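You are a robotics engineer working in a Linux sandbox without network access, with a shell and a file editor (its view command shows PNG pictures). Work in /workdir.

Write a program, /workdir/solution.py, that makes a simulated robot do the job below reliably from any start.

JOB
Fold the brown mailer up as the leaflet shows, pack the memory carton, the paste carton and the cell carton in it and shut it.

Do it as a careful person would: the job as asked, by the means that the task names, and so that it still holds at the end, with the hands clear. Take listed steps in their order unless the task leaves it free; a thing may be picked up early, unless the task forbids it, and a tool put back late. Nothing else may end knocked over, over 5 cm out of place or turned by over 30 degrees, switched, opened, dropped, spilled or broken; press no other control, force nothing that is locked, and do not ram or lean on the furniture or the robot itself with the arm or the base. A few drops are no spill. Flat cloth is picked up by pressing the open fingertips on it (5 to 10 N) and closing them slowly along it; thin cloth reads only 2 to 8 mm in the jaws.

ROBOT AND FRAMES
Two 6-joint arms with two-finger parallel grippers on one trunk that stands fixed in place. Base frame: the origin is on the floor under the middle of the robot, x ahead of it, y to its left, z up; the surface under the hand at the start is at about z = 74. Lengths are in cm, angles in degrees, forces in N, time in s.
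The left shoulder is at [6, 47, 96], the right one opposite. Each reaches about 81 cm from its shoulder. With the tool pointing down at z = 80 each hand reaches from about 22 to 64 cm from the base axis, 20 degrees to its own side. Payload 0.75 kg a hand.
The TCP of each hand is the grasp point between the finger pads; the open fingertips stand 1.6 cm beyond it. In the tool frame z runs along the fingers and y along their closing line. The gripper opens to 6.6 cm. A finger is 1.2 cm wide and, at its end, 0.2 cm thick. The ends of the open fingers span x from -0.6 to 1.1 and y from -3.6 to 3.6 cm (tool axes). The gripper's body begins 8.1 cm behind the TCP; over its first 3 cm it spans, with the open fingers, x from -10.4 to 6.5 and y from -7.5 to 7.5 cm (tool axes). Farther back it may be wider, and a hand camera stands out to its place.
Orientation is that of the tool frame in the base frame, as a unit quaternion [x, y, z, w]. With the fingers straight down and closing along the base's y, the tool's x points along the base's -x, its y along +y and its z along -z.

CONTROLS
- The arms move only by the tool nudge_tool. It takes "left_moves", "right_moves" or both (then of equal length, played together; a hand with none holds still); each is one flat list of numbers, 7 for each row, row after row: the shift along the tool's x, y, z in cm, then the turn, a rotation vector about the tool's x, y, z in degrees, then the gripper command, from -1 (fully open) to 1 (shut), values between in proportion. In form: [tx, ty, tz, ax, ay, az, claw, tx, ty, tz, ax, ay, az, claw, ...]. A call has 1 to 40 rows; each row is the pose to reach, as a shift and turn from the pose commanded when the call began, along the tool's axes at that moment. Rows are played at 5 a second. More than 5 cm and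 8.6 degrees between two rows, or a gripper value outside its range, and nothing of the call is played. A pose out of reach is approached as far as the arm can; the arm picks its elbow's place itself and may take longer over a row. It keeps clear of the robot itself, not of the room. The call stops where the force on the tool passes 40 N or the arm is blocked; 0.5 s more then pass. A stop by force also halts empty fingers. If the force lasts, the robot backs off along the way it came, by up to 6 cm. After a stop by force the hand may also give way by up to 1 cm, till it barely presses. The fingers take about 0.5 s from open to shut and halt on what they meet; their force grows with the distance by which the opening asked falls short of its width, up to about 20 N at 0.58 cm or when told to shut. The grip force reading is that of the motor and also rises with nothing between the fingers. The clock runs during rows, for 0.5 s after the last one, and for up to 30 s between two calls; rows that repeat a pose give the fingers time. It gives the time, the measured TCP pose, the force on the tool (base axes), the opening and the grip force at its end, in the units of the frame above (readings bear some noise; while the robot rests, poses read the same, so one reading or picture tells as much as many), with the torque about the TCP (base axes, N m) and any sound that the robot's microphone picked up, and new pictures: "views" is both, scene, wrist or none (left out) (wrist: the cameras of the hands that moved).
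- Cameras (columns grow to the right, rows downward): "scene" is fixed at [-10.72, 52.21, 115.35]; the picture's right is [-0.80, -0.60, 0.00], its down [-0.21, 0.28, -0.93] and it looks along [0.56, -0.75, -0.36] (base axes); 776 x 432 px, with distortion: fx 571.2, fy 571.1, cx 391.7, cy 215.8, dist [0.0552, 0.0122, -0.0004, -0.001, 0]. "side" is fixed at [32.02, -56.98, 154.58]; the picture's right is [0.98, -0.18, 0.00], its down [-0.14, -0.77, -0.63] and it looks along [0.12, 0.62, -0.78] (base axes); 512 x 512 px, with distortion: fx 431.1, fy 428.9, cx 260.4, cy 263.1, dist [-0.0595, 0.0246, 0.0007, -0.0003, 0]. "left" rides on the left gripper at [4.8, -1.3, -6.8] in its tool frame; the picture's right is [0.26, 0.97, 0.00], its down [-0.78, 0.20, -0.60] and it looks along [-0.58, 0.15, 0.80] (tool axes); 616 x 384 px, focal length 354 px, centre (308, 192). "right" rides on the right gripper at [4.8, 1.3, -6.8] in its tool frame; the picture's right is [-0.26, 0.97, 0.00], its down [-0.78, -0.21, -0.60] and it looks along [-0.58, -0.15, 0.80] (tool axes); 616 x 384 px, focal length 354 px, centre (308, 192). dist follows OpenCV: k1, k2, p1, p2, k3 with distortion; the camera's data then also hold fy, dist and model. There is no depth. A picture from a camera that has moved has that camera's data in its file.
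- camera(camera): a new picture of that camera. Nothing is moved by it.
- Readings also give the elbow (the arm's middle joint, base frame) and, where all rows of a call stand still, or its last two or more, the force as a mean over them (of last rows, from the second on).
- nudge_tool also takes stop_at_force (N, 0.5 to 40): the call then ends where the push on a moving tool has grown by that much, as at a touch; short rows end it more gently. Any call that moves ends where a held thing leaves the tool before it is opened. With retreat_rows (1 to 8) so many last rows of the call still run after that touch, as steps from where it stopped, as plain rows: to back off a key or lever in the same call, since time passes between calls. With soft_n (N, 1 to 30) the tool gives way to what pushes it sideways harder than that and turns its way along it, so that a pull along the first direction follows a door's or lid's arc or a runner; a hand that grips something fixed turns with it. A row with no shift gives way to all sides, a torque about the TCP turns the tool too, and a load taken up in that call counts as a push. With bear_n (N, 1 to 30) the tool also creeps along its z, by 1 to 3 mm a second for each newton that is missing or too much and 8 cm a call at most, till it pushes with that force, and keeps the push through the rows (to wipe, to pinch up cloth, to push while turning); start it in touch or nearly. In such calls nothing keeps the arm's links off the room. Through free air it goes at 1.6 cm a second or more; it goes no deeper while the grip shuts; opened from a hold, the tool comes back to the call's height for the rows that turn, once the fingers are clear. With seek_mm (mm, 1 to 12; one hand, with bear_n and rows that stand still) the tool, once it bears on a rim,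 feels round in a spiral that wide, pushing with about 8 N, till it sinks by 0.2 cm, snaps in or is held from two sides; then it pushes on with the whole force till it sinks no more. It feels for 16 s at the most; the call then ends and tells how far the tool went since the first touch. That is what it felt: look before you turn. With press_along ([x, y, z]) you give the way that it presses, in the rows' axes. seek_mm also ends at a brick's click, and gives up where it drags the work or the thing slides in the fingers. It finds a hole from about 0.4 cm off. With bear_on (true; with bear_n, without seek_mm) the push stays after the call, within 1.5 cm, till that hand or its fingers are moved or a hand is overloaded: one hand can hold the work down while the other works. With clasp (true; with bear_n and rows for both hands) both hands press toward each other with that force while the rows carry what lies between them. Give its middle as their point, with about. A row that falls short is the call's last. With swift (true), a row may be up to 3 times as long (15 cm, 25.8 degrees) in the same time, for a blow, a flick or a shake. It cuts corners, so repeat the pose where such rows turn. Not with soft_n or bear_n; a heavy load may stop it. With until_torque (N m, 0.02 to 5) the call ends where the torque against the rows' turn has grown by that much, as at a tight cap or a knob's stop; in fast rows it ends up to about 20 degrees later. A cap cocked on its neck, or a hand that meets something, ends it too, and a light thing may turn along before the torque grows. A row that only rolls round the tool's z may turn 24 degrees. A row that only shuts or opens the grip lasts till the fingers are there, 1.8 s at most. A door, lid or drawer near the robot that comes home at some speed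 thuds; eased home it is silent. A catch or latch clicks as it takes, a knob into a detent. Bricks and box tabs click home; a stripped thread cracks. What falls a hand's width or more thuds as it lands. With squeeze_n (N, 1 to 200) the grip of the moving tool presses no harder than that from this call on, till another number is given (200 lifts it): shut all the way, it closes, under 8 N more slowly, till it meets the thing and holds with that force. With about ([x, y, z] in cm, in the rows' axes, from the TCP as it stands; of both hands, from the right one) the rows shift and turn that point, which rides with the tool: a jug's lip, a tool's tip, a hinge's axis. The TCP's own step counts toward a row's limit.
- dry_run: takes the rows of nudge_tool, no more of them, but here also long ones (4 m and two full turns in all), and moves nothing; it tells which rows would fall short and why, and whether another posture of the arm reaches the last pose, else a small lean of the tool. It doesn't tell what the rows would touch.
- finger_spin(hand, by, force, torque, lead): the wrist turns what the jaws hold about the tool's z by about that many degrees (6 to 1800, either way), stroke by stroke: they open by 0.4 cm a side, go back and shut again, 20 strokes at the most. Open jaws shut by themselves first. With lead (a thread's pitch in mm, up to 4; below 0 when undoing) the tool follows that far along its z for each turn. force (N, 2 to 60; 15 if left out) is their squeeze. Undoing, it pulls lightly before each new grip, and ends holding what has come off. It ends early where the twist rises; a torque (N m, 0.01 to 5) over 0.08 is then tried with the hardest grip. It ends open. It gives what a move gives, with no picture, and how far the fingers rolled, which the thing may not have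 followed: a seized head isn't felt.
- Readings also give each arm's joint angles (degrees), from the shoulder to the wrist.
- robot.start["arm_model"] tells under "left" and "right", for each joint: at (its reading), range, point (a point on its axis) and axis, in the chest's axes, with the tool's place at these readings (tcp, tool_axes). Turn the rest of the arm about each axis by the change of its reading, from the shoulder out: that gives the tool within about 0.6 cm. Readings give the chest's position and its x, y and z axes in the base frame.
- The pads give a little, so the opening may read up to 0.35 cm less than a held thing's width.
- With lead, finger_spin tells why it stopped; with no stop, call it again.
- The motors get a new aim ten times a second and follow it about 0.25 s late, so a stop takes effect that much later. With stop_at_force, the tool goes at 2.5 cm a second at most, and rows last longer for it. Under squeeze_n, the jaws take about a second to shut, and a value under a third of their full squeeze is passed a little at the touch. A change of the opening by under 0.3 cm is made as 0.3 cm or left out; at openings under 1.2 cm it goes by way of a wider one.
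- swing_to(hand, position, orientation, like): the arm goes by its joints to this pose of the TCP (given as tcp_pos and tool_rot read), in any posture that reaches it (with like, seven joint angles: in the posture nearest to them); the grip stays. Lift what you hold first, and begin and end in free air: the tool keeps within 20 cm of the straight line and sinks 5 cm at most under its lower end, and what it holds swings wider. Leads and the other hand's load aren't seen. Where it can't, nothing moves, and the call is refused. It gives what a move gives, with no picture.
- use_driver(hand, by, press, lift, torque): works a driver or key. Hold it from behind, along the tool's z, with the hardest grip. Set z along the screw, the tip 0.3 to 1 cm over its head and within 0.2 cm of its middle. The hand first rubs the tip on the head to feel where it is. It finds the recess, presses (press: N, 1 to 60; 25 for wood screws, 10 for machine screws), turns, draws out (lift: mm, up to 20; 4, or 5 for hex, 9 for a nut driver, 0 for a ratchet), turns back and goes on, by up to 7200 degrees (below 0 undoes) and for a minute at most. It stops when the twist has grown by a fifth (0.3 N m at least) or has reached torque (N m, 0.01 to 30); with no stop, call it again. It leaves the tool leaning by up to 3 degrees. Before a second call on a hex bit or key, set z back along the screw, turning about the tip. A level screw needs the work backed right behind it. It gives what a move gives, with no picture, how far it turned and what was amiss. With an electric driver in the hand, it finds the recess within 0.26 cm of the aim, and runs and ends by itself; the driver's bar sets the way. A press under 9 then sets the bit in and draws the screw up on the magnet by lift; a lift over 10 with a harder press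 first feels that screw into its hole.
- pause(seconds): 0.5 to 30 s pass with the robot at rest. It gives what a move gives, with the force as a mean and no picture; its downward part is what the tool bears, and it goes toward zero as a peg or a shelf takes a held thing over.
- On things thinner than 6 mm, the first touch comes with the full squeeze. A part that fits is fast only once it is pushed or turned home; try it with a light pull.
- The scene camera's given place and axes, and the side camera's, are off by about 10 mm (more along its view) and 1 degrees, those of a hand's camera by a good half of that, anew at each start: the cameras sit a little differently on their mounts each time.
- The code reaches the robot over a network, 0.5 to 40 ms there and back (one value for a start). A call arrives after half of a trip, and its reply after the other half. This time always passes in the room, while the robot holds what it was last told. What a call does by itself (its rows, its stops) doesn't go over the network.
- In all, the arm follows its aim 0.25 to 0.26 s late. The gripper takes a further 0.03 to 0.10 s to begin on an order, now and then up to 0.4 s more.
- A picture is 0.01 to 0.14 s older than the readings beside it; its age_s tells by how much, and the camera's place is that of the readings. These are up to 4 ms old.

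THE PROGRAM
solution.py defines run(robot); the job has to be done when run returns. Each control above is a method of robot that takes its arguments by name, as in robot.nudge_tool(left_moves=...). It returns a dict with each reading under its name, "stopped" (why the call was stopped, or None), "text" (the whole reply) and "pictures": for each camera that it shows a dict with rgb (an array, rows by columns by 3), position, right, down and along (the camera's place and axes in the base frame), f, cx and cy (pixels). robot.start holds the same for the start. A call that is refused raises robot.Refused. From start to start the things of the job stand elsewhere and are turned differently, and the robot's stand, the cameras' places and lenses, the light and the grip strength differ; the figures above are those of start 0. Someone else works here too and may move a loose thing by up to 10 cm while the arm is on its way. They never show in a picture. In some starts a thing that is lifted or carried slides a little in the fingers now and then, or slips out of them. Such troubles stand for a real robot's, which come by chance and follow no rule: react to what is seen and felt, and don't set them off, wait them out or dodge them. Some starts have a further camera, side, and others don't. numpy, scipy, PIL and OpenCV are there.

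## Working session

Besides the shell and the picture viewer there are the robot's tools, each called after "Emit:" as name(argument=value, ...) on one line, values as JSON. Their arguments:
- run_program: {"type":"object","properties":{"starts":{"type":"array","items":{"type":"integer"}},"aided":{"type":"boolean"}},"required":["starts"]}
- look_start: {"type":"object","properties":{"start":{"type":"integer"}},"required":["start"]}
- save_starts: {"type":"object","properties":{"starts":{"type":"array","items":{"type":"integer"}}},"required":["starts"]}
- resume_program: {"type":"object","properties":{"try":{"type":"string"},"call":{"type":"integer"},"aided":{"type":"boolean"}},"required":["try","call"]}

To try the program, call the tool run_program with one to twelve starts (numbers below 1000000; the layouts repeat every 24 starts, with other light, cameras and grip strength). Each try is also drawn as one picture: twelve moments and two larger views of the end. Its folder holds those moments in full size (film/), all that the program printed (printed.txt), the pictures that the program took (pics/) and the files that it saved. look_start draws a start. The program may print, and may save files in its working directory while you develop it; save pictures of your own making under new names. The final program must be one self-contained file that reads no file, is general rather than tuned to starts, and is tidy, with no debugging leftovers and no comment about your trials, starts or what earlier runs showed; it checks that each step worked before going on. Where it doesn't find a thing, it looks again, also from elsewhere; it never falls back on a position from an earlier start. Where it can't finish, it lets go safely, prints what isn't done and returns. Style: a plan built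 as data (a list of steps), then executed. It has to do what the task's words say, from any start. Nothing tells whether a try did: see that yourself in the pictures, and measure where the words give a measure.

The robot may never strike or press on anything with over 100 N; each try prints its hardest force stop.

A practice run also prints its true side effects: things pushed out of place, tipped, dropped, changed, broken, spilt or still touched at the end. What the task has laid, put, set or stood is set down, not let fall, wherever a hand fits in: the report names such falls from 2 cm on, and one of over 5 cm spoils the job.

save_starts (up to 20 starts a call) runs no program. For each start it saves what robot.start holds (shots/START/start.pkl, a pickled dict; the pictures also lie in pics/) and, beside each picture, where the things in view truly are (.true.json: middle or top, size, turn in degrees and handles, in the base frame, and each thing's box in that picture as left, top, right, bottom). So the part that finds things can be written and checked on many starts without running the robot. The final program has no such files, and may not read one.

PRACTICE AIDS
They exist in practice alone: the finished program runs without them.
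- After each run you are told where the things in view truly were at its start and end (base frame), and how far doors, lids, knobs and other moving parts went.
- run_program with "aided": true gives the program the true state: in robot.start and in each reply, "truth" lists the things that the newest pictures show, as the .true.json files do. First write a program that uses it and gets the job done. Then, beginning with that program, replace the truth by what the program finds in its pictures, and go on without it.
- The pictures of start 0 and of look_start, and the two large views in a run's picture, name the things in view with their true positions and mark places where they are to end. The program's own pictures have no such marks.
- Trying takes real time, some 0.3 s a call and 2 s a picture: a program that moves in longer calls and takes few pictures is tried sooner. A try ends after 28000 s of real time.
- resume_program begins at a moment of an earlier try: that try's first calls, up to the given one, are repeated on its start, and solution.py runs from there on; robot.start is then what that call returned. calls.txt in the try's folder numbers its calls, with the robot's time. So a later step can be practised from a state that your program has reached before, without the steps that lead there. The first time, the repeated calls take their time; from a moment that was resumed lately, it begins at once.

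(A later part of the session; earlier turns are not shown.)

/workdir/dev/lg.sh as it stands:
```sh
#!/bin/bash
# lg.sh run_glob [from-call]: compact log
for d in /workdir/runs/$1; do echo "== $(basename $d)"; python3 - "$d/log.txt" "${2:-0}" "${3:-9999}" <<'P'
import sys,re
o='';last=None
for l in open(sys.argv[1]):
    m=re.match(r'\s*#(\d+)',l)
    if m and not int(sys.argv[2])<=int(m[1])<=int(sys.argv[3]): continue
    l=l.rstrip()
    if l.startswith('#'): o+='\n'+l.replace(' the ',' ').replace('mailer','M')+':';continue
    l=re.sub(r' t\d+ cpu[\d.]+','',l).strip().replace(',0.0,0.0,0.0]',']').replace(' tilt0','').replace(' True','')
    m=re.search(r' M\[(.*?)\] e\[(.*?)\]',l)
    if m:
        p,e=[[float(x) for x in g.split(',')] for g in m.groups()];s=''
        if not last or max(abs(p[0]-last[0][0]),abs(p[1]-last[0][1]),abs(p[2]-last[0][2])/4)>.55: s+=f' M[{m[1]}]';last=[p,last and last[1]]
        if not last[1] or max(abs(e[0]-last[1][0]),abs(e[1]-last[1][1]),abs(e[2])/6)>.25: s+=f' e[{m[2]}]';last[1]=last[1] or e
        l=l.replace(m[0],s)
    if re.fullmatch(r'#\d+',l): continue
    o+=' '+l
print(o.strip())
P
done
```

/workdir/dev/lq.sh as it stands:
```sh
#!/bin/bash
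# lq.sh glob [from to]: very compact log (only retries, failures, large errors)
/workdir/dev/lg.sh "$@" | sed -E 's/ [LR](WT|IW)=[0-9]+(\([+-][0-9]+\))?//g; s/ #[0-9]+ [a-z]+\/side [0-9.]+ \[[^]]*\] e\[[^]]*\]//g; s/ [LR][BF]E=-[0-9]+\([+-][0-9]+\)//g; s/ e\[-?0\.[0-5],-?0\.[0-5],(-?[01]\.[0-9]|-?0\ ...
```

```bash
cd /workdir; cat src/layout.py src/pack.py
```

```text
# ---------------------------------------------------------------- room on the table
# Maps are arrays over CELLS, the table's plane in steps of GRAIN.

GRAIN = 0.5
CELLS = np.stack(np.meshgrid(np.arange(8, 92, GRAIN), np.arange(-72, 44, GRAIN), TABLE, indexing="ij"), -1)[:, :, 0]

# Half the size of the strips about the mailer's floor in which the hands come down low.
HANDS_ROOM = np.array([(10, 28, 0), (13.5, 9, 0)])

# The fingers as three boxes in the tool's axes: half their width, their thickness, where they begin, their length.
FINGER_TIERS = ((1, 0.9, 0, 1.6), (1.7, 1.9, -2.5, 2.5), (3, 2.8, -8, 5.5))


def grown(area, margin):
    return cv2.distanceTransform((~area).astype(np.uint8), cv2.DIST_L2, 5) * GRAIN <= margin


def covered(*outlines):
    """The cells within any of these convex outlines."""
    area = np.zeros(CELLS.shape[:2], np.uint8)
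    for outline in outlines:
        corners = np.rint((outline - CELLS[0, 0])[:, 1::-1] / GRAIN).astype(np.int32)
        cv2.fillConvexPoly(area, cv2.convexHull(corners), 1)
    return area > 0


def footprint(thing):
    return covered(*(thing.faces[name].corners @ axes.T + shift for name, (axes, shift) in thing.frames().items()))


def even_cells(views, seeds, taken, tops):
    """Where most pictures show the colour that they have at the seeds, and no edge."""
    even, total = np.zeros((2, *seeds.shape))
    for view in views:
        (eye, axes), pixels = view.pose(), view.project(CELLS)
        layers = np.array([read_off(cv2.GaussianBlur(layer, (0, 0), 1.2), pixels) for layer in view.colours()])
        hidden = covered(*(eye + (top - eye) * (TABLE - eye[2]) / (top[:, 2:] - eye[2]) for top in tops))
        seen = np.isfinite(read_off(view.layer("light"), pixels)) & ((CELLS - eye) @ axes[:, 2] > 3)
        seen &= ~grown(taken | hidden, 1.8)
        if (seen & seeds).sum() > 60:
            layers = (layers - np.median(layers[:, seen & seeds], 1)[:, None, None]) * vec(1, 2, 2)[:, None, None]
            edge = np.linalg.norm(np.hypot(*np.gradient(layers, axis=(1, 2))), axis=0) > 0.035
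            alike = (np.abs(layers[0]) < 0.5) & (np.hypot(*layers[1:]) < 0.16) & ~grown(edge, 0.5)
            weight = seen * (eye[2] - TABLE) / np.linalg.norm(CELLS - eye, axis=2) ** 3
            even, total = even + weight * alike, total + weight
    return ~grown(even <= 0.7 * total, 0.5)


def joined(area, seeds):
    """The pieces of an area that hold some of the seeds."""
    pieces = cv2.connectedComponents(area.astype(np.uint8), connectivity=4)[1]
    return area & (np.bincount(pieces[seeds], minlength=pieces.max() + 1) > 12)[pieces]


def bare_tables(views, mailer, cartons):
    """The free top of the table that the things lie on, and that of the table next to it."""
    tops = [carton.gather("corners") for carton in cartons]
    taken, x, y = footprint(mailer) | covered(*tops), CELLS[..., 0], CELLS[..., 1]
    among = covered(np.vstack([*tops, mailer.origin]))
    seeds = grown(among, 2) | grown(taken, 5) & (x > mailer.origin[0]) & (y > mailer.origin[1] - 10)
    even = even_cells(views, seeds, taken, tops)
    known = CELLS[joined(even, seeds) | among]
    low, high = known.min(0) - 1, known.max(0) + 1
    within = ((CELLS >= low) & (CELLS <= high)).all(2)
    table = (grown(joined(even, grown(taken, 5)), 1.2) | grown(taken, 3)) & within
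    seeds = (np.abs(y - low[1] + 3.5) < 1.2) & (x > low[0] + 8)
    beside = joined(even_cells(views, seeds, taken, tops), seeds) & (x > low[0] + 2) & (y < low[1])
    return table, ~grown(~grown(table | grown(beside, 1.2), 2.5), 2.5)


def within_reach(side, radius):
    return np.linalg.norm((CELLS - shoulder(side))[..., :2], axis=2) < radius


def look_up(area, points):
    index = np.rint((points[..., :2] - CELLS[0, 0, :2]) / GRAIN).astype(int).clip(0, np.array(area.shape) - 1)
    return area[index[..., 0], index[..., 1]]


def laid_out(points, places):
    """Points of a thing's own frame, for each of many places (x, y, turn) of the thing."""
    c, s = cos(places[..., 2:3]), sin(places[..., 2:3])
    return np.stack([places[..., :1] + c * points[:, 0] - s * points[:, 1],
                     places[..., 1:2] + s * points[:, 0] + c * points[:, 1]], -1)


def outline(thing):
    return thing.at(0, 0, 0).gather("corners")


def hindrance(bench, *things):
    """How deep each cell lies in something that the blank must not run into.
    Over the table's near edge and over its left one it may hang."""
    cells = CELLS[bench.table]
    beside = (CELLS[..., 0] < cells[:, 0].min() + 4) | (CELLS[..., 1] > cells[:, 1].max() - 4)
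    free = (bench.tables | beside | grown(footprint(bench.blanks[0]), 1.5)) & (CELLS[..., 0] > 13)
    for thing in things:
        free &= ~footprint(thing)
    return cv2.distanceTransform(grown(~free, 1.2).astype(np.uint8), cv2.DIST_L2, 5) * GRAIN


def flat_place(bench):
    """Where to start folding: as near to the best place as there is room for the blank and the hands."""
    depth, sides = hindrance(bench), HANDS_ROOM[0] * CUBE
    places = WORK + np.array(list(product(np.arange(-5.5, 0.1, 0.5), range(-4, 1), [0])))
    cost = 0.05 * np.linalg.norm(places - WORK, axis=1) + 0.3 * look_up(depth, laid_out(sides, places)).max(1)
    cost += look_up(depth, laid_out(outline(bench.mailer), places)).max(1)
    cost += (CELLS[bench.table][:, 0].min() + 9.5 - places[:, 0]).clip(0)
    return places[np.argmin(cost)]


def steering_poses(side, start, end, both, lean):
    """Fingertips that rest on the blank and go with it from one place to another."""
    spot = vec(1.5, 0, 0) + rot_z(-(start[2] + end[2]) / 2)[:, 1] * 11 * SIDES[side] if both else vec(4, 0, 0)
    tips = laid_out(spot[None], np.linspace(start, end, 6))[:, 0]
    return [Hand(vec(*tip, TABLE + 0.35), aim(-75 * SIDES[side], lean, 180)) for tip in tips]


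def next_stage(bench, start, goal, depth):
    """A short move of the blank toward its goal that runs into nothing and that
    the hands can make. Turning it takes both hands; shifting it, one."""
    way = vec(*goal[:2] - start[:2], wrap(goal[2] - start[2]))
    shifts = [way[:2] * 15 / max(15, np.linalg.norm(way[:2])), *product(np.arange(-12, 13, 2), repeat=2)]
    moves = np.array([(*shift, way[2].clip(-limit, limit)) for shift in shifts for limit in (0, 15, 30, 50)])
    passed = start + moves * np.linspace(0.2, 1, 5)[:, None, None]
    cost = np.hypot(*(way - moves)[:, :2].T) + 0.4 * np.abs(way - moves)[:, 2]
    corners = outline(bench.mailer)
    cost += 8 * (look_up(depth, laid_out(corners, passed)).max(2)
                 - look_up(depth, laid_out(corners, goal)).max() - 0.5).clip(0).mean(0)
    for move in moves[np.argsort(cost, kind="stable")]:
        for sides in (SIDES, ["right"], ["left"])[:1 if move[2] else 3]:
            poses = {side: partial(steering_poses, side, start, start + move, len(sides) > 1) for side in sides}
            try:
                return start + move, {side: poses[side](*bench.body.choose(side, poses[side], (33, 45)))
                                      for side in sides}
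            except Unreachable:
                continue
    raise Failed("the blank is out of reach")


def work_area(bench):
    """The cells that the blank passes over on its way and that the hands need for folding it."""
    route, depth = [bench.mailer.place[:3]], hindrance(bench)
    while len(route) < 9 and not near(route[-1], bench.flat_place):
        route.append(next_stage(bench, route[-1], bench.flat_place, depth)[0])
    places = [place for a, b in zip(route, route[1:] + [bench.flat_place])
              for place in np.linspace(a, b - (0, 0, b[2] - a[2] - wrap(b[2] - a[2])), 8)]
    blank = grown(np.any([footprint(bench.mailer.at(*place)) for place in places], 0), 1.5)
    return blank | covered(*(np.vstack([place + CUBE * size for place in (bench.flat_place, WORK)])
                             for size in HANDS_ROOM))


def free_places(carton, area, turns):
    """Places at which the carton lies wholly within the area."""
    places = np.array([(*cell[:2], turn) for cell in CELLS[::3, ::3][area[::3, ::3]] for turn in turns]).reshape(-1, 3)
    return places[look_up(area, laid_out(carton.at(0, 0, 0).gather("rim")[::4], places)).all(1)]


def clearance(hands, points, load=0.0):
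    """How far the hand, with a flat load of this length in its jaws, stays from the points."""
    least = np.inf
    for hand in hands:
        fingers = [vec(x, hand.width / 2 + y, 1) * ((-1, -1, z), (1, 1, z + length)) for x, y, z, length in FINGER_TIERS]
        boxes = np.array(fingers + [box[[0, -1]] for box in GRIPPER_BOXES])
        local, off = (points - hand.tcp) @ hand.axes, points - hand.tip
        gaps = np.linalg.norm(local - local.clip(boxes.min(1)[:, None], boxes.max(1)[:, None]), axis=2).min(0)
        if load:
            gaps = np.minimum(gaps, np.maximum(np.hypot(*off[:, :2].T) - load / 2 - 0.5, np.abs(off[:, 2] - 0.55) - 0.9))
        least = min(least, gaps.min(initial=np.inf))
    return least


# ---------------------------------------------------------------- moving the cartons

# Where each carton lies in the box, clear of the lid's tuck and wings: x, y, and
# by how much the hand leans off the side wall. The longest is put against the back wall.
SLOTS = {"memory": (0.4, -0.55, 0), "paste": (0.7, -4.85, -12), "cell": (0.6, 4.35, 12)}
LEANS = (15, 8, 0, -10, 25, -20, 35, -30, 45, -40)
PACKING_LEANS = (15, 12, 18)
CARRY_HEIGHT, RIM_HEIGHT = 3.2, 9.0

# Ways past the standing lid: places in the mailer's frame, each with a least height.
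DETOURS = [[(-3, 0, 11)], [(-6, 0, 16)]] + [
    [(x, y * sign, 0) for x, y in spots] for sign in SIDES.values()
    for spots in ([(5, 25)], [(-9, 18)], [(-3, 19)], [(7, 27), (-7, 24)], [(-7, 24), (7, 27)])]


def grip(carton, lean, flip, spare=0.0):
    """Jaws across the carton's width, leaning along its length; open by `spare`, or shut."""
    tip = carton.point(0.6 * cos(flip) * sin(lean) / cos(lean), 0, 0.35)
    return Hand(tip, carton.axes @ aim(flip, lean, flip), min(carton.size[1] + spare, OPEN), shut=not spare)


class Packer(Worker):
    """The moves of a hand with a carton."""

    def room(self, name, load=0.0):
        """Rates poses by their distance from the mailer and the other cartons."""
        things = [self.bench.mailer] + [carton for carton in self.bench.cartons.values() if carton.name != name]
        points = np.vstack([thing.gather("rim")[::2] for thing in things] + [self.bench.mailer.gather("spread")])
        points = points[points[:, 2] > TABLE + 0.6]
        return lambda hands: clearance(hands, points, load) - 0.2

    def can_grip(self, carton, lean, flip, room, margin=0.15):
        hand = grip(carton, lean, flip, 2.2)
        poses = [hand, hand.raised(RIM_HEIGHT)]
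        return self.arm.ease(poses) > margin and room(poses) > margin

    def grips(self, carton, room, leans=LEANS, margin=0.15):
        return (way for way in product(leans, (0, 180))
                if (self.side, carton.name, *way) not in self.bench.barred and self.can_grip(carton, *way, room, margin))

    def travel(self, goal, room, heights=(0, 6, 14), dwell=0):
        """Swings to a pose, round or over the mailer where that is in the way."""
        start = self.arm.goal

        def stations(height, detour, part):
            first, last = start.raised(height), goal.raised(max(start.tip[2] + height - goal.tip[2], 0) if height else 0)
            level, mailer = max(first.tip[2], last.tip[2]) - TABLE, self.bench.mailer
            axes = mailer.axes @ aim(0, 15, 0) if part is None else first.toward(last, part).axes
            between = [replace(goal, tip=mailer.point(x, y, max(z, level)), axes=axes) for x, y, z in detour]
            return [first, *between, last, goal] if height else [*between, goal]

        def poses(*way):
            stops = [start, *stations(*way)]
            if self.arm.ease(stops[1:-1]) < 0:
                return stops
            return [hand for a, b in zip(stops, stops[1:]) for hand in self.arm.flight(a, b)]

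        *stops, last = stations(*self.choose(poses, heights, [[], *DETOURS], (0.5, None, 0, 1), room=room))
        for stop in stops:
            self.swing(stop)
        self.swing(last, dwell)

    def come_to(self, name, hand):
        """Hovers over a pose at the carton, and makes sure that the carton is still there."""
        carton = self.bench.cartons[name]
        before, room = carton.place.copy(), self.room(name)

        def hover(ahead, height):
            return [hand.moved(hand.axes[:, 0] * (ahead, ahead, 0)).backed(3).raised(height)]

        self.bench.step_aside(OTHER[self.side])
        self.travel(*hover(*self.choose(hover, (2.5, 0), (4, 2), room=room)), room, dwell=3)
        self.bench.look_at_carton(name, self.side)
        if not near(carton.place, before - (0, 0, 180 * round((before[2] - carton.place[2]) / 180), 0, 0, 0), 2):
            raise Failed(f"the {name} carton has been moved")

    def feel_grip(self, carton):
        if abs(self.arm.width - carton.size[1] + 0.1) > 0.5:
            raise Failed(f"the {carton.name} carton isn't between the fingers")

    def pick(self, carton, lean, flip, height):
        self.move(grip(carton, lean, flip, 2.2).raised(2.5), dwell=1)
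        self.move(grip(carton, lean, flip, 2.2), step=0.8, dwell=1)
        self.move(grip(carton, lean, flip), dwell=4)
        self.feel_grip(carton)
        self.body.carrying = True
        self.move(grip(carton, lean, flip).raised(height), step=1.5, dwell=1)
        self.feel_grip(carton)

    def put_down(self, hand, spare):
        """Sets the carton down and eases the grip before it opens, lest the fingers fly apart."""
        self.move(hand.raised(0.8), step=1.5)
        self.move(hand.pushing(3), step=0.4, dwell=2, squeeze=6)
        self.body.carrying = False
        self.move(hand.opened(hand.width), dwell=1)
        self.move(hand.opened(min(hand.width + spare, OPEN)), dwell=3, squeeze=200)

    @contextmanager
    def carrying(self, name, lean, flip, height):
        """Picks a carton up, and puts it back if it can't be brought to its place.
        A grip with which there was no way is not tried again."""
        carton = self.bench.cartons[name]
        try:
            self.come_to(name, grip(carton, lean, flip, 2.2))
            origin = carton.at(*carton.place)
            self.pick(carton, lean, flip, height)
            yield
            self.bench.barred.clear()
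        except Failed as trouble:
            if isinstance(trouble, Unreachable):
                self.bench.barred.add((self.side, name, lean, flip))
            if self.body.carrying and abs(self.arm.width - carton.size[1]) < 0.6:
                home = grip(origin, lean, flip)
                self.move(replace(self.arm.goal, shut=True).raised(max(TABLE + height - self.arm.goal.tip[2], 0)))
                self.swing(home.raised(height))
                self.put_down(home, 2.2)
                carton.place[:] = origin.place
            raise
        finally:
            self.body.carrying = False

    def leave(self, name):
        """Rises from a carton that has been let go, and sees how it lies."""
        hand = self.arm.goal
        self.move(hand.backed(3), hand.backed(4).raised(4.5), step=1.5, dwell=2)
        self.bench.look_at_carton(name, self.side)
        self.retire(name)

    def retire(self, name):
        self.travel(stand_by_pose(self.side), self.room(name))
        self.bench.stand_by(OTHER[self.side])

    def carry(self, name, way, place):
        carton = self.bench.cartons[name]
        hand = grip(carton.at(*place), *way)
        with self.carrying(name, *way, CARRY_HEIGHT):
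            self.travel(hand.raised(CARRY_HEIGHT), self.room(name, carton.size[0]), heights=(0, 5))
            self.feel_grip(carton)
            self.put_down(hand, 2.2)
        carton.place[:3] = place
        self.leave(name)

    def sliding_poses(self, carton, place, lean):
        out = carton.origin - shoulder(self.side)
        azimuth = np.degrees(np.arctan2(out[1], out[0]))
        return [Hand(vec(*spot, TABLE + carton.size[2]), aim(azimuth, lean, azimuth + 180))
                for spot in (carton.place[:2], place[:2])]

    def slide(self, name, lean, place):
        """Draws a carton over the table with the shut fingers pressing on its top."""
        carton = self.bench.cartons[name]
        self.come_to(name, self.sliding_poses(carton, place, lean)[0].opened(OPEN))
        start, end = self.sliding_poses(carton, place, lean)
        self.touch(start, 6)
        self.move(*(replace(hand, push=2.5 * unit(end.tip - start.tip) - (0, 0, 6)) for hand in (start, end)), step=1, dwell=1)
        self.move(end.pushing(6), end.raised(1.5))
        carton.place[:3] = place
        self.move(end.raised(2.5).opened(OPEN))
        self.leave(name)

    def pack(self, name, way):
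        """Brings a carton over the box, sees how the two lie to each other, and lowers it into its slot."""
        bench, carton = self.bench, self.bench.cartons[name]
        home, y, roll = SLOTS[name]

        def lying(x, height=0.0):
            return carton.at(*bench.mailer.point(x, y, 0)[:2], bench.mailer.place[2],
                             CARD + height + carton.size[1] / 2 * abs(sin(roll)), 0, roll)

        with self.carrying(name, *way, RIM_HEIGHT):
            self.travel(grip(lying(-2, RIM_HEIGHT), way[0], 0), self.room(name, carton.size[0]), heights=(0,), dwell=3)
            self.feel_grip(carton)
            carton.place[:] = lying(-2, RIM_HEIGHT).place
            bench.look_at_load(name, self.side)
            bench.inspect([camera for camera in bench.mounts if camera != OTHER[self.side]])
            slid = self.arm.now().tip - grip(carton, way[0], 0).tip

            def hand(x, height=0.0):
                return grip(lying(x, height), way[0], 0).moved(slid)

            self.move(hand(0.1, RIM_HEIGHT), step=1, dwell=2)
            self.move(hand(0.1, 2), hand(home, 1), step=1)
            self.feel_grip(carton)
            self.put_down(hand(home), 0.6)
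        carton.place[:] = (*lying(home).place[:3], CARD, 0, 0)
        loose = self.arm.goal
        self.move(loose.backed(3), loose.backed(9), loose.backed(10).opened(OPEN), step=1.5, dwell=2)
        bench.inspect([camera for camera in bench.mounts if camera != OTHER[self.side]])
        bench.look_at_carton(name, self.side)
        self.retire(name)


def open_table(bench, name, margin):
    """The cells at least `margin` from the other cartons, and clear of the mailer and the table's edges."""
    others = covered(*(carton.gather("corners") for carton in bench.cartons.values() if carton.name != name))
    return ~grown(~bench.tables, 0.5) & ~grown(others, margin) & ~grown(footprint(bench.mailer), 1.5)


def find_carry(bench, packers, carton, area, suits):
    """The handiest move that brings a carton to a place in the area that suits, if there is one."""
    room, options = packers[0].room(carton.name), []
    places = free_places(carton, area & open_table(bench, carton.name, 2.5), carton.place[2] + np.arange(-180, 180, 20))
    cost = np.linalg.norm((places - carton.place[:3]) * (1, 1, 0.04), axis=1) + 20 * ~look_up(bench.table, places)
    for packer in packers:
        for lean, flip in list(packer.grips(carton, room))[:4]:
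            wrists = laid_out(-(WRIST_TO_TCP + 1.6) * sin(lean) * heading(flip)[None], places)[:, 0]
            within = np.linalg.norm(wrists - shoulder(packer.side)[:2], axis=1) < 58
            options += [(cost[k] + 0.3 * abs(lean - 15), packer, (lean, flip), places[k]) for k in np.flatnonzero(within)]
    for _, packer, way, place in sorted(options, key=lambda option: option[0]):
        moved = carton.at(*place)
        if packer.can_grip(moved, *way, room, 0.3) and suits(moved):
            return partial(packer.carry, carton.name, way, place)
    return None


def find_slide(bench, packers, carton):
    """The shortest slide that brings a carton to where a hand can grip it, if there is one."""
    room, lane = packers[0].room(carton.name), open_table(bench, carton.name, 1) | grown(footprint(carton), 1)
    places, rim = free_places(carton, lane, carton.place[2:3]), carton.at(0, 0, 0).gather("rim")[::4]
    places = places[look_up(lane, laid_out(rim, np.linspace(carton.place[:3], places, 12))).all((0, 2))]
    places = places[np.argsort(np.hypot(*(places - carton.place[:3])[:, :2].T))][:150]
    for leans, place, packer in product((LEANS[:4], LEANS), places, packers):
        if any(packer.grips(carton.at(*place), room, leans, 0.7)):
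            with suppress(Unreachable):
                lean, = packer.choose(partial(packer.sliding_poses, carton, place), (30, 40, 50, 57), room=room)
                return partial(packer.slide, carton.name, lean, place)
    return None


def find_move(bench, packers, name, area, suits=lambda carton: True):
    """A move that brings a carton to a place in the area that suits, or else nearer to a hand that can."""
    carton, room = bench.cartons[name], packers[0].room(name)
    idle = [packer for packer in packers if not any(packer.grips(carton, room))]
    if len(idle) == len(packers):
        return find_slide(bench, packers, carton)
    move = find_carry(bench, packers, carton, area, suits)
    if move or not idle:
        return move
    return find_carry(bench, packers, carton, bench.table & within_reach(idle[0].side, 68),
                      lambda moved: any(idle[0].grips(moved, room, LEANS[:5], 0.6)))
```

```bash
cd /workdir; for s in 106 107 109 111 116; do dev/lq.sh "067_start$s" | awk '/bend tuck/{exit}1' | grep -vE "^#[0-9]+ (bend up|lift (back|front)|fold (left|right) front|hold M|bend (left|right) wing)" | sed -E 's/ e\[[^]]*\]//g; s/,0.3,0.0,0.0\]/]/g' | cut -c1-260; done; cat runs/067_start111/printed.txt | head -20
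```

```text
== 067_start106
#0 find things: #23 memory 0.97 [61.1,12.2,62.4] #23 paste 0.97 [46.4,11.5,288.4] #23 cell 0.90 [47.6,1.2,151.3]
#23 move cartons out of way: #26 memory 0.96 [61.0,12.1,62.7] #33 memory 0.88 [54.1,15.0,62.5]
#35 move cartons out of way: #38 memory 0.97 [54.1,15.1,62.3] #49 memory 0.96 [56.2,15.2,82.6]
#51 move cartons out of way: #54 paste 0.97 [46.5,11.5,288.8] #65 paste 0.96 [39.4,6.1,287.9]
#67 move cartons out of way: #70 paste 0.97 [39.4,6.5,287.8] #81 paste 0.97 [68.0,-28.6,227.9]
#83 move cartons out of way: #87 cell 0.96 [47.5,1.2,151.9] #98 cell 0.96 [64.9,16.3,171.0]
#100 bring M to its place: #103 M[46.0,-24.5,-74.0] #112 M[41.9,-11.5,-76.0]
#112 bring M to its place: #125 M[40.7,-9.6,-30.0]
#125 bring M to its place: #138 M[40.2,-10.0,-2.0]
#187 bring M to its place: #200 M[41.0,-10.1,1.0]
#257 raise back wall: #267 BW=86 L=1 RBE=?(-6)
#267 raise front wall: #277 FW=84 RFE=?(-1)
#289 fold left back ear in: #300 BW=64 LBE=91(+4)
#334 fold right back ear in: #345 BW=64 RBE=91(+4)
#345 lift right side: #356 ROW=31
#356 set back wall upright: #366 BW=86 L=1
#366 roll right side wall over: #377 heard: click #383 M[40.8,-9.5,-5.0] L=-2 RFE=89 ROW=90
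#385 bring M to its place: #398 M[40.5,-10.1,1.0]
#408 lift left side: #419 BW=89 LOW=?(32)
#419 roll left side wall over: #430 heard: click #436 tilt1 LFE=89 LOW=90
#438 pack cartons: #441 memory 0.97 [56.2,15.2,82.5] #454 memory 0.97 [37.6,7.0,201.9]
#456 pack cartons: #460 memory 0.97 [37.9,7.4,201.6] #467 memory 0.95 [38.6,-10.7,3.5,9.2,2.0,0.2] #481 memory 0.96 [41.2,-10.2,1.7]
#484 pack cartons: #487 paste 0.97 [68.0,-28.8,227.9] #498 paste 0.97 [66.3,-28.6,227.8]
#500 pack cartons: #503 paste 0.96 [66.4,-28.6,227.8] #512 paste 0.93 [38.7,-14.4,1.9,9.7,1.1,-12.0] tilt12 #526 paste 0.97 [41.9,-14.0,1.9]
#530 pack cartons: #533 cell 0.96 [64.9,16.3,171.1] #545 cell 0.96 [39.2,7.0,210.4]
#547 pack cartons: #551 cell 0.96 [39.5,7.4,210.4] #557 cell 0.92 [38.8,-5.5,2.1,9.3,0.3,11.8] tilt12 #571 cell 0.96 [41.7,-5.2,4.0]
== 067_start107
#0 find things: #23 memory 0.92 [24.9,-5.8,119.8] #23 paste 0.95 [35.6,2.7,82.5] #23 cell 0.98 [48.0,-0.5,258.0]
#23 move cartons out of way: #26 memory 0.97 [24.9,-5.8,119.4] #37 memory 0.97 [28.6,-43.3,179.4]
#39 move cartons out of way: #42 paste 0.97 [35.6,2.8,82.3] #53 paste 0.96 [26.1,3.1,62.4]
#55 move cartons out of way: #58 cell 0.96 [48.0,-0.7,259.0] #69 cell 0.97 [61.6,6.1,318.5]
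#71 bring M to its place: #74 M[45.0,-25.1,-63.0] #83 M[42.0,-11.5,-65.0]
#83 bring M to its place: #96 M[40.3,-9.7,-20.0]
#96 bring M to its place: #109 M[40.1,-9.9,-3.0]
#215 raise back wall: #226 BW=85 L=1 RBE=?(-5)
#228 bring M to its place: #232 RBE=-3 #241 M[41.8,-10.1,1.0]
#250 raise front wall: #260 FW=84 RFE=-2
#272 fold left back ear in: #283 BW=64 LBE=92(+4)
#317 fold right back ear in: #328 BW=64 LBE=92(+6) RBE=89(+4)
#328 lift right side: #339 LBE=92(+6) ROW=31
#339 set back wall upright: #349 BW=86 L=1 LBE=92(+6)
#349 roll right side wall over: #360 heard: click #366 M[42.0,-10.1,-1.0] BW=88 LBE=91(+6) RFE=89 ROW=90
#378 lift left side: #389 LOW=?(32)
#389 roll left side wall over: #400 heard: click #406 M[42.3,-10.1,4.0] LFE=90
#408 bring M to its place: #411 #421 M[42.0,-9.9,0.0] LOW=90
#421 pack cartons: #424 memory 0.97 [28.6,-43.3,179.7] #431 memory 0.95 [39.5,-10.6,0.5,9.0,1.5,-0.2] #445 memory 0.96 [41.4,-10.5,-0.1]
#448 pack cartons: #452 paste 0.97 [26.3,3.5,62.4] #458 paste 0.93 [39.0,-14.8,0.6,9.3,1.6,-12.1] tilt13 #472 paste 0.97 [42.1,-14.6,0.8]
#476 pack cartons: #479 cell 0.96 [61.7,6.1,318.5] #493 cell 0.96 [37.6,5.8,359.1]
#495 pack cartons: #499 cell 0.96 [37.9,6.1,359.1] #505 cell 0.94 [39.1,-5.7,1.2,9.2,-0.1,12.0] tilt12 #519 cell 0.97 [41.9,-5.6,1.9]
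== 067_start109
#0 find things: #23 memory 0.96 [36.3,-1.6,129.6] #23 paste 0.98 [55.5,-3.7,88.9] #23 cell 0.95 [45.7,-6.6,93.1]
#23 move cartons out of way: #26 memory 0.97 [36.1,-1.4,130.3] #37 memory 0.97 [67.4,-37.2,169.9]
#39 move cartons out of way: #42 paste 0.97 [55.4,-3.5,88.7] #53 paste 0.97 [71.2,-27.3,48.7]
#55 move cartons out of way: #58 cell 0.96 [45.7,-6.6,92.9] #69 cell 0.97 [63.2,6.0,132.7]
#71 bring M to its place: #74 M[34.8,-31.0,-9.0] #83 M[39.4,-17.4,-11.0]
#83 bring M to its place: #96 M[41.6,-10.3,-2.0]
#189 raise back wall: #200 BW=86 L=1 RBE=?(-5)
#202 bring M to its place: #206 RBE=-3 #215 M[41.4,-10.0,1.0]
#224 raise front wall: #234 FW=84 RFE=-3
#246 fold left back ear in: #257 BW=64 LBE=89(+4)
#291 fold right back ear in: #302 BW=64 RBE=90(+4)
#302 lift right side: #313 ROW=31
#313 set back wall upright: #323 BW=86 L=1
#323 roll right side wall over: #334 heard: click #340 RFE=89 ROW=90
#352 lift left side: #363 LOW=?(31)
#363 roll left side wall over: #374 heard: click #380 M[41.3,-9.9,5.0] tilt1 BW=89 LFE=89
#382 pack cartons: #385 memory 0.97 [67.4,-37.2,169.9] #392 memory 0.95 [38.9,-10.9,365.0,9.3,1.4,-0.2] tilt1 #406 memory 0.96 [41.7,-10.6,362.7]
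#408 pack cartons: #411 paste 0.97 [71.3,-27.3,48.7] #422 paste 0.97 [66.5,-28.9,48.7]
#424 pack cartons: #427 paste 0.96 [66.6,-28.7,48.7] #436 paste 0.93 [39.6,-15.0,363.0,9.3,0.3,-12.0] tilt13 #449 M[42.2,-9.7,5.0] #450 paste 0.97 [42.6,-14.7,362.7]
#452 pack cartons: #455 cell 0.96 [63.2,5.9,133.1] #468 cell 0.97 [39.4,5.7,193.3]
#470 pack cartons: #474 cell 0.93 [39.6,6.1,193.1] #481 cell 0.94 [39.1,-5.8,365.0,9.5,-0.3,12.1] tilt12 #484 LOW=90 #495 cell 0.97 [42.1,-5.6,366.4]
#498 bring M to its place: #511 M[41.4,-9.9,1.0]
== 067_start111
#0 find things: #23 memory 0.94 [55.7,-2.4,-12.5] #23 paste 0.99 [37.4,3.1,23.4] #23 cell 0.89 [25.6,-9.6,144.8]
#23 move cartons out of way: #26 memory 0.96 [55.5,-2.3,-12.6] #33 memory 0.93 [51.3,3.2,-12.7]
#35 move cartons out of way: #38 memory 0.97 [51.3,3.1,-11.9] #49 memory 0.97 [46.8,-0.4,-93.8]
#51 move cartons out of way: #54 memory 0.97 [46.8,-0.2,-93.8] #66 memory 0.96 [59.0,-47.8,-194.2]
#68 move cartons out of way: #71 paste 0.96 [37.4,3.3,23.5] #83 paste 0.96 [31.7,-49.2,163.1]
#85 move cartons out of way: #88 cell 0.96 [25.7,-9.3,145.4] #99 cell 0.96 [40.9,-51.9,85.1]
#101 bring M to its place: #104 M[41.4,-34.8,81.0] #113 M[41.6,-20.2,79.0]
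#113 bring M to its place: #126 M[41.3,-10.3,32.0]
#126 bring M to its place: #139 M[41.4,-9.9,3.0]
#232 raise back wall: #242 BW=86 L=1 RBE=?(-6)
#242 raise front wall: #252 FW=84 RFE=?(-2)
#264 fold left back ear in: #275 BW=64 LBE=92(+4)
#309 fold right back ear in: #320 BW=64 RBE=91(+4)
#320 lift right side: #331 ROW=31
#331 set back wall upright: #341 BW=86 L=1
#341 roll right side wall over: #352 heard: click #358 M[41.3,-9.6,-4.0] RFE=89 ROW=90
#370 lift left side: #381 LOW=?(32)
#381 roll left side wall over: #392 heard: click #393 stopped in row 2 (left hand): the force on the tool passed its limit at 40 N (the readings are from after the #393 FAILED stopped in row 2 (left hand): the force on the tool passed its limit at 40 N (the re
#401 lock left side wall: #404 BW=89 LBE=89(+5) #413 LFE=89(+10) LBE=89(+5)
#413 pack cartons: #416 memory 0.01 [59.0,-47.8,-194.2] #419 memory 0.68 [61.1,-38.0,73.6] #419 FAILED the memory carton has been moved
#426 pack cartons: #429 memory 0.51 [61.0,-38.3,74.7] #432 memory 0.86 [62.4,-40.8,166.0] #432 FAILED the memory carton has been moved
#439 pack cartons: #442 memory 0.96 [62.4,-40.8,165.4] #449 memory 0.94 [38.8,-10.9,-1.7,9.1,0.6,-0.2] tilt1 #463 memory 0.96 [41.4,-10.5,-1.7]
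#467 pack cartons: #470 paste 0.97 [31.7,-49.1,163.2] #477 paste 0.92 [38.7,-14.9,-1.8,9.5,0.9,-12.0] tilt11 #491 paste 0.94 [41.7,-14.5,-2.5]
#495 pack cartons: #498 cell 0.97 [40.9,-51.8,84.8] #506 cell 0.93 [38.6,-5.5,-0.5,9.4,0.5,11.9] tilt12 #520 cell 0.96 [41.6,-5.5,-0.6]
== 067_start116
#0 find things: #23 memory 0.98 [42.1,18.7,9.0] #23 paste 0.98 [66.9,12.7,310.7] #23 cell 1.00 [48.1,8.8,86.8]
#23 move cartons out of way: #26 memory 0.13 [41.6,19.6,8.0] #29 memory 0.97 [45.9,22.6,8.6] #29 FAILED the memory carton has been moved #36 M[34.5,-7.5,-13.0]
#36 move cartons out of way: #39 cell 0.97 [48.0,8.8,87.6] #50 cell 0.96 [54.6,9.3,107.3]
#52 bring M to its place: #65 M[41.7,-9.4,-4.0]
#158 raise back wall: #169 BW=85 L=1 RBE=?(-6)
#171 bring M to its place: #184 M[41.5,-10.4,3.0]
#193 raise front wall: #203 FW=83 RFE=0
#215 fold left back ear in: #226 BW=63 LBE=92(+5)
#260 fold right back ear in: #271 BW=63 RBE=90(+4)
#271 lift right side: #282 ROW=31
#282 set back wall upright: #292 BW=85 L=1
#292 roll right side wall over: #303 heard: click #309 BW=88 L=-2 RFE=89 ROW=90
#321 lift left side: #332 LOW=?(31)
#332 roll left side wall over: #343 heard: click #349 M[41.1,-10.1,8.0] LFE=89
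#351 bring M to its place: #364 M[41.5,-9.7,1.0] LBE=90 LOW=90
#364 pack cartons: #367 memory 0.97 [45.9,22.6,8.5] #378 memory 0.97 [38.3,7.4,29.2]
#380 pack cartons: #384 memory 0.97 [38.9,7.8,29.1] #391 memory 0.94 [38.7,-10.6,1.4,9.5,1.2,-0.0] tilt1 #405 memory 0.96 [41.2,-10.4,0.8]
#409 pack cartons: #412 paste 0.97 [66.9,12.8,310.7] #425 paste 0.97 [39.4,5.6,370.6]
#427 pack cartons: #431 paste 0.96 [40.0,6.2,370.6] #438 paste 0.93 [38.8,-15.0,1.3,9.7,-0.1,-12.0] tilt11 #452 paste 0.97 [41.5,-14.9,0.4]
#456 pack cartons: #459 cell 0.97 [54.8,9.3,107.4] #472 cell 0.96 [39.8,7.2,207.4]
#474 pack cartons: #478 cell 0.96 [40.3,7.6,207.6] #485 cell 0.94 [38.9,-5.8,1.1,9.8,0.2,12.0] tilt12 #499 cell 0.96 [41.4,-5.5,0.4]
NOT DONE bend the tuck
```

```bash
cd /workdir; export OMP_NUM_THREADS=1; python3 dev/d.py 067_start111 384 413 | cut -c1-250; python3 dev/d.py 067_start109 366 378 | cut -c1-250; cat dev/clear.py | head -40
```

```text
#384 M41.8,-10.1,-2 LOW=90 LWT=10 LFE=100 LIW=8 LBE=92 FW=90 BW=88 RFE=89 ROW=90 RBE=89 RWT=85 RIW=95 |l9 w0.0 [-1.2,7.7,10.5] F[-7,9,3] 
#385 M41.8,-10.1,-2 LOW=87 LWT=94 LIW=12 |l5 w6.0 [-0.4,10.0,4.2] [-1.1,4.3,5.8] F[-8,11,3] 
#386 M41.8,-10.1,-2 LOW=89 LWT=98 LFE=91 LIW=43 |l3 w4.4 [-0.4,9.8,2.9] [-0.6,5.4,3.3] F[-8,11,4] 
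#387 M41.8,-10.1,-2 LIW=63 LBE=90 |l3 w3.0 [-0.4,9.6,2.8] [-0.3,6.6,2.5] F[-10,14,4] 
#388 M41.9,-10.1,-2 LOW=90 LWT=69 LIW=111 |l4 w0.9 [-0.2,8.9,2.8] [-0.2,8.0,2.7] F[2,-10,6] 
#389 M41.5,-9.7,0 |l7 w0.9 [-0.1,8.9,2.6] [-0.2,8.0,2.7] F[7,-24,-6] 
#390 M41.6,-9.8,-1 |l2 w0.8 [-0.2,8.8,2.6] [-0.2,8.0,2.6] F[-10,17,6] 
#391 M41.6,-9.8,-1 |l4 w0.9 [-0.1,8.8,2.6] [-0.1,8.0,2.6] F[-10,18,5] 
#392 M41.6,-9.8,-1 LWT=84 LFE=89 LIW=97 |l7 w0.9 [-0.7,8.9,1.0] [-0.7,8.0,1.0] F[2,5,21] heard: click 
#393 M41.5,-9.7,0 |l10 w1.9 [-0.5,9.7,0.3] [-0.4,7.8,0.3] F[0,-1,2] stopped in row 2 (left hand): the force on the tool passed i
#394 M41.3,-9.6,0 |l8 w4.9 [-2.1,11.3,11.5] [-1.9,6.4,11.6] F[0,0,-6] 
#395 M41.3,-9.7,0 |l16 w6.6 [-2.1,23.5,16.7] [-6.3,19.1,19.2] F[10,-9,-1] 
#396 M41.4,-9.6,0 |r8 w3.2 [-7.2,-5.7,14.8] [-4.0,-5.7,14.9] F[0,0,-7] 
#397 M41.4,-9.6,0 |r11 w6.6 [-6.6,-18.7,19.4] [-2.4,-23.1,17.0] F[2,-1,-6] 
#402 M41.4,-9.6,0 |l14 w0.0 [-0.0,8.4,12.9] F[-9,18,-2] 
#405 M41.4,-9.6,0 |l2 w0.0 [0.1,8.4,8.5] F[2,-3,4] 
#406 M41.4,-9.7,0 LIW=94 L=-2 |l6 w0.0 [-0.1,8.5,6.7] F[8,-12,17] 
#407 M41.4,-9.7,0,t1 LWT=88 LIW=92 |l4 w0.0 [-0.2,8.6,6.6] F[4,1,18] 
#408 M41.1,-9.8,-1 |l5 w0.0 [0.1,8.7,12.1] F[0,1,-6] 
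#409 M41.1,-9.8,-1 |l15 w6.5 [-2.5,23.5,16.7] [-6.5,19.0,19.2] F[10,-8,-1] 
#366 M41.7,-10.4,2 LIW=7 LWT=9 LOW=90 LFE=98 FW=90 ROW=90 RFE=89 BW=88 LBE=90 RBE=89 RWT=85 RIW=94 |l9 w0.0 [-1.1,7.8,10.6] F[-6,10,2] 
#367 M41.7,-10.4,2 LIW=12 LWT=94 LOW=86 |l6 w6.0 [-0.1,10.2,4.5] [-1.0,4.4,6.0] F[-6,12,4] 
#368 M41.7,-10.4,2 LIW=52 LOW=88 LFE=89 |l3 w4.5 [-0.2,10.0,3.0] [-0.5,5.5,3.4] F[-6,13,3] 
#369 M41.7,-10.4,2 LIW=63 LWT=98 |l3 w2.9 [-0.3,9.5,3.0] [-0.2,6.6,2.7] F[-8,13,6] 
#370 M41.8,-10.5,2 LIW=111 LWT=69 LOW=90 |l4 w0.9 [-0.2,8.9,2.9] [-0.1,8.0,2.8] F[3,-15,6] 
#371 M41.4,-10.0,4 LIW=113 LWT=67 |l7 w0.9 [-0.1,8.8,2.8] [-0.2,7.9,2.9] F[5,-25,-6] 
#372 M41.5,-10.1,3 LIW=112 LWT=68 |l2 w0.8 [-0.2,8.8,2.8] [-0.3,8.0,2.8] F[-8,18,5] 
#373 M41.5,-10.1,3 |l4 w0.9 [-0.2,8.9,2.8] [-0.2,8.0,2.8] F[-6,10,6] 
#374 M41.5,-10.1,3 LIW=98 LWT=83 |l7 w1.0 [-0.5,8.9,1.5] [-0.5,7.9,1.6] F[8,-12,26] heard: click 
#375 M41.3,-9.9,5,t1 |l10 w3.0 [-3.2,9.7,11.0] [-3.4,6.7,11.0] F[1,0,-6] 
#376 M41.3,-9.9,5,t1 |l17 w6.6 [0.1,23.3,16.8] [-4.5,19.3,19.3] F[10,-9,-2] 
# offline clearance + drawing; exec after core/model
def _box(x,y,z,n=1.2):
    g=[np.linspace(a,b,max(2,int(abs(b-a)/n)+1)) for a,b in(x,y,z)];P=np.stack(np.meshgrid(*g,indexing='ij'),-1).reshape(-1,3)
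    return P[np.any([(P[:,i]==g[i][0])|(P[:,i]==g[i][-1]) for i in range(3)],0)]
def gparts(side,h):
    parts={};w=h.width/2
    for s in(1,-1):
        for nm,Z in(('tip',np.arange(1.6,-.5,-.4)),('fin',np.arange(-.8,-8.1,-.6))):
            P=[]
            for z in Z:
                f=lambda v:np.interp(-z,[-1.6,2.09,5.5,8.1],v)
                for x in np.linspace(f([-.17,-1.49,-3,-3]),f([.8,1.59,3,3]),5):
                    for y in(f([0,0,0,0]),f([.26,1.74,2.6,2.8])): P.append((x,s*(w+y),z))
            parts[nm+'+-'[s<0]]=np.array(P)
    c=-1.3*SIDES[side]
    parts['rail']=_box((-3,3),(-7.5,7.5),(-10,-8.1));parts['body']=_box((-3.5,3.5),(-3.5,3.5),(-20,-8.1));parts['cube']=_box((3.5,6.4),(c-2.2,c+2.2),(-10,-6.8));parts['mount']=_box((-11,-3.5),(-3,3),(-14,-11))
    out={k:h.tcp+P@h.axes.T for k,P in parts.items()}
    q=inverse(side,h.tcp,h.axes)
    if q is not None:
        _,pts=forward(side,q,True);a,b=pts[3],pts[2];d=unit(b-a);u=unit(np.cross(d,[0,0,1]));v=np.cross(d,u)
        out['arm']=np.array([a+d*t+3*(u*cos(k)+v*sin(k)) for t in range(-2,30,2) for k in range(0,360,45)])
    return out
def pdist(m,name,P):
    R,o=m.frames()[name];L=(P-o)@R;poly=np.array(PANELS[name][3],float);a=poly;b=np.roll(poly,-1,0);e=b-a
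    t=np.clip(((L[:,None,:2]-a)*e).sum(2)/(e*e).sum(1),0,1);d=np.linalg.norm(L[:,None,:2]-a-t[...,None]*e,axis=2).min(1)
    cr=e[:,0]*(L[:,None,1]-a[:,1])-e[:,1]*(L[:,None,0]-a[:,0]);ins=(cr>=-1e-9).all(1)|(cr<=1e-9).all(1);d[ins]=0
    z=L[:,2]-.15;D=np.hypot(d,z)-.15
    if ins.any() and z[ins].min()<-.15 and z[ins].max()>.15 and np.abs(z[ins]).min()<.45: return -min(-z[ins].min(),z[ins].max())-.15
    return D.min()
def clear(m,lim=1.,skip=(),**hands):
    out=[];G={s:gparts(s,h) for s,h in hands.items()}
    for s,g in G.items():
        for k,P in g.items():
            if not k.startswith('tip') and P[:,2].min()-74<lim: out.append((P[:,2].min()-74,s[0]+k,'table'))
            for n in PANELS:
                if k.startswith('tip') and n in skip: continue
                d=pdist(m,n,P)
                if d<(lim if k[:3] not in('tip','fin') else .3): out.append((d,s[0]+k,''.join(w[0] for w in n.split()).upper() if n not in('floor','tuck') and 'wing' not in n else n))
    if len(G)==2:
        from scipy.spatial import cKDTree
```

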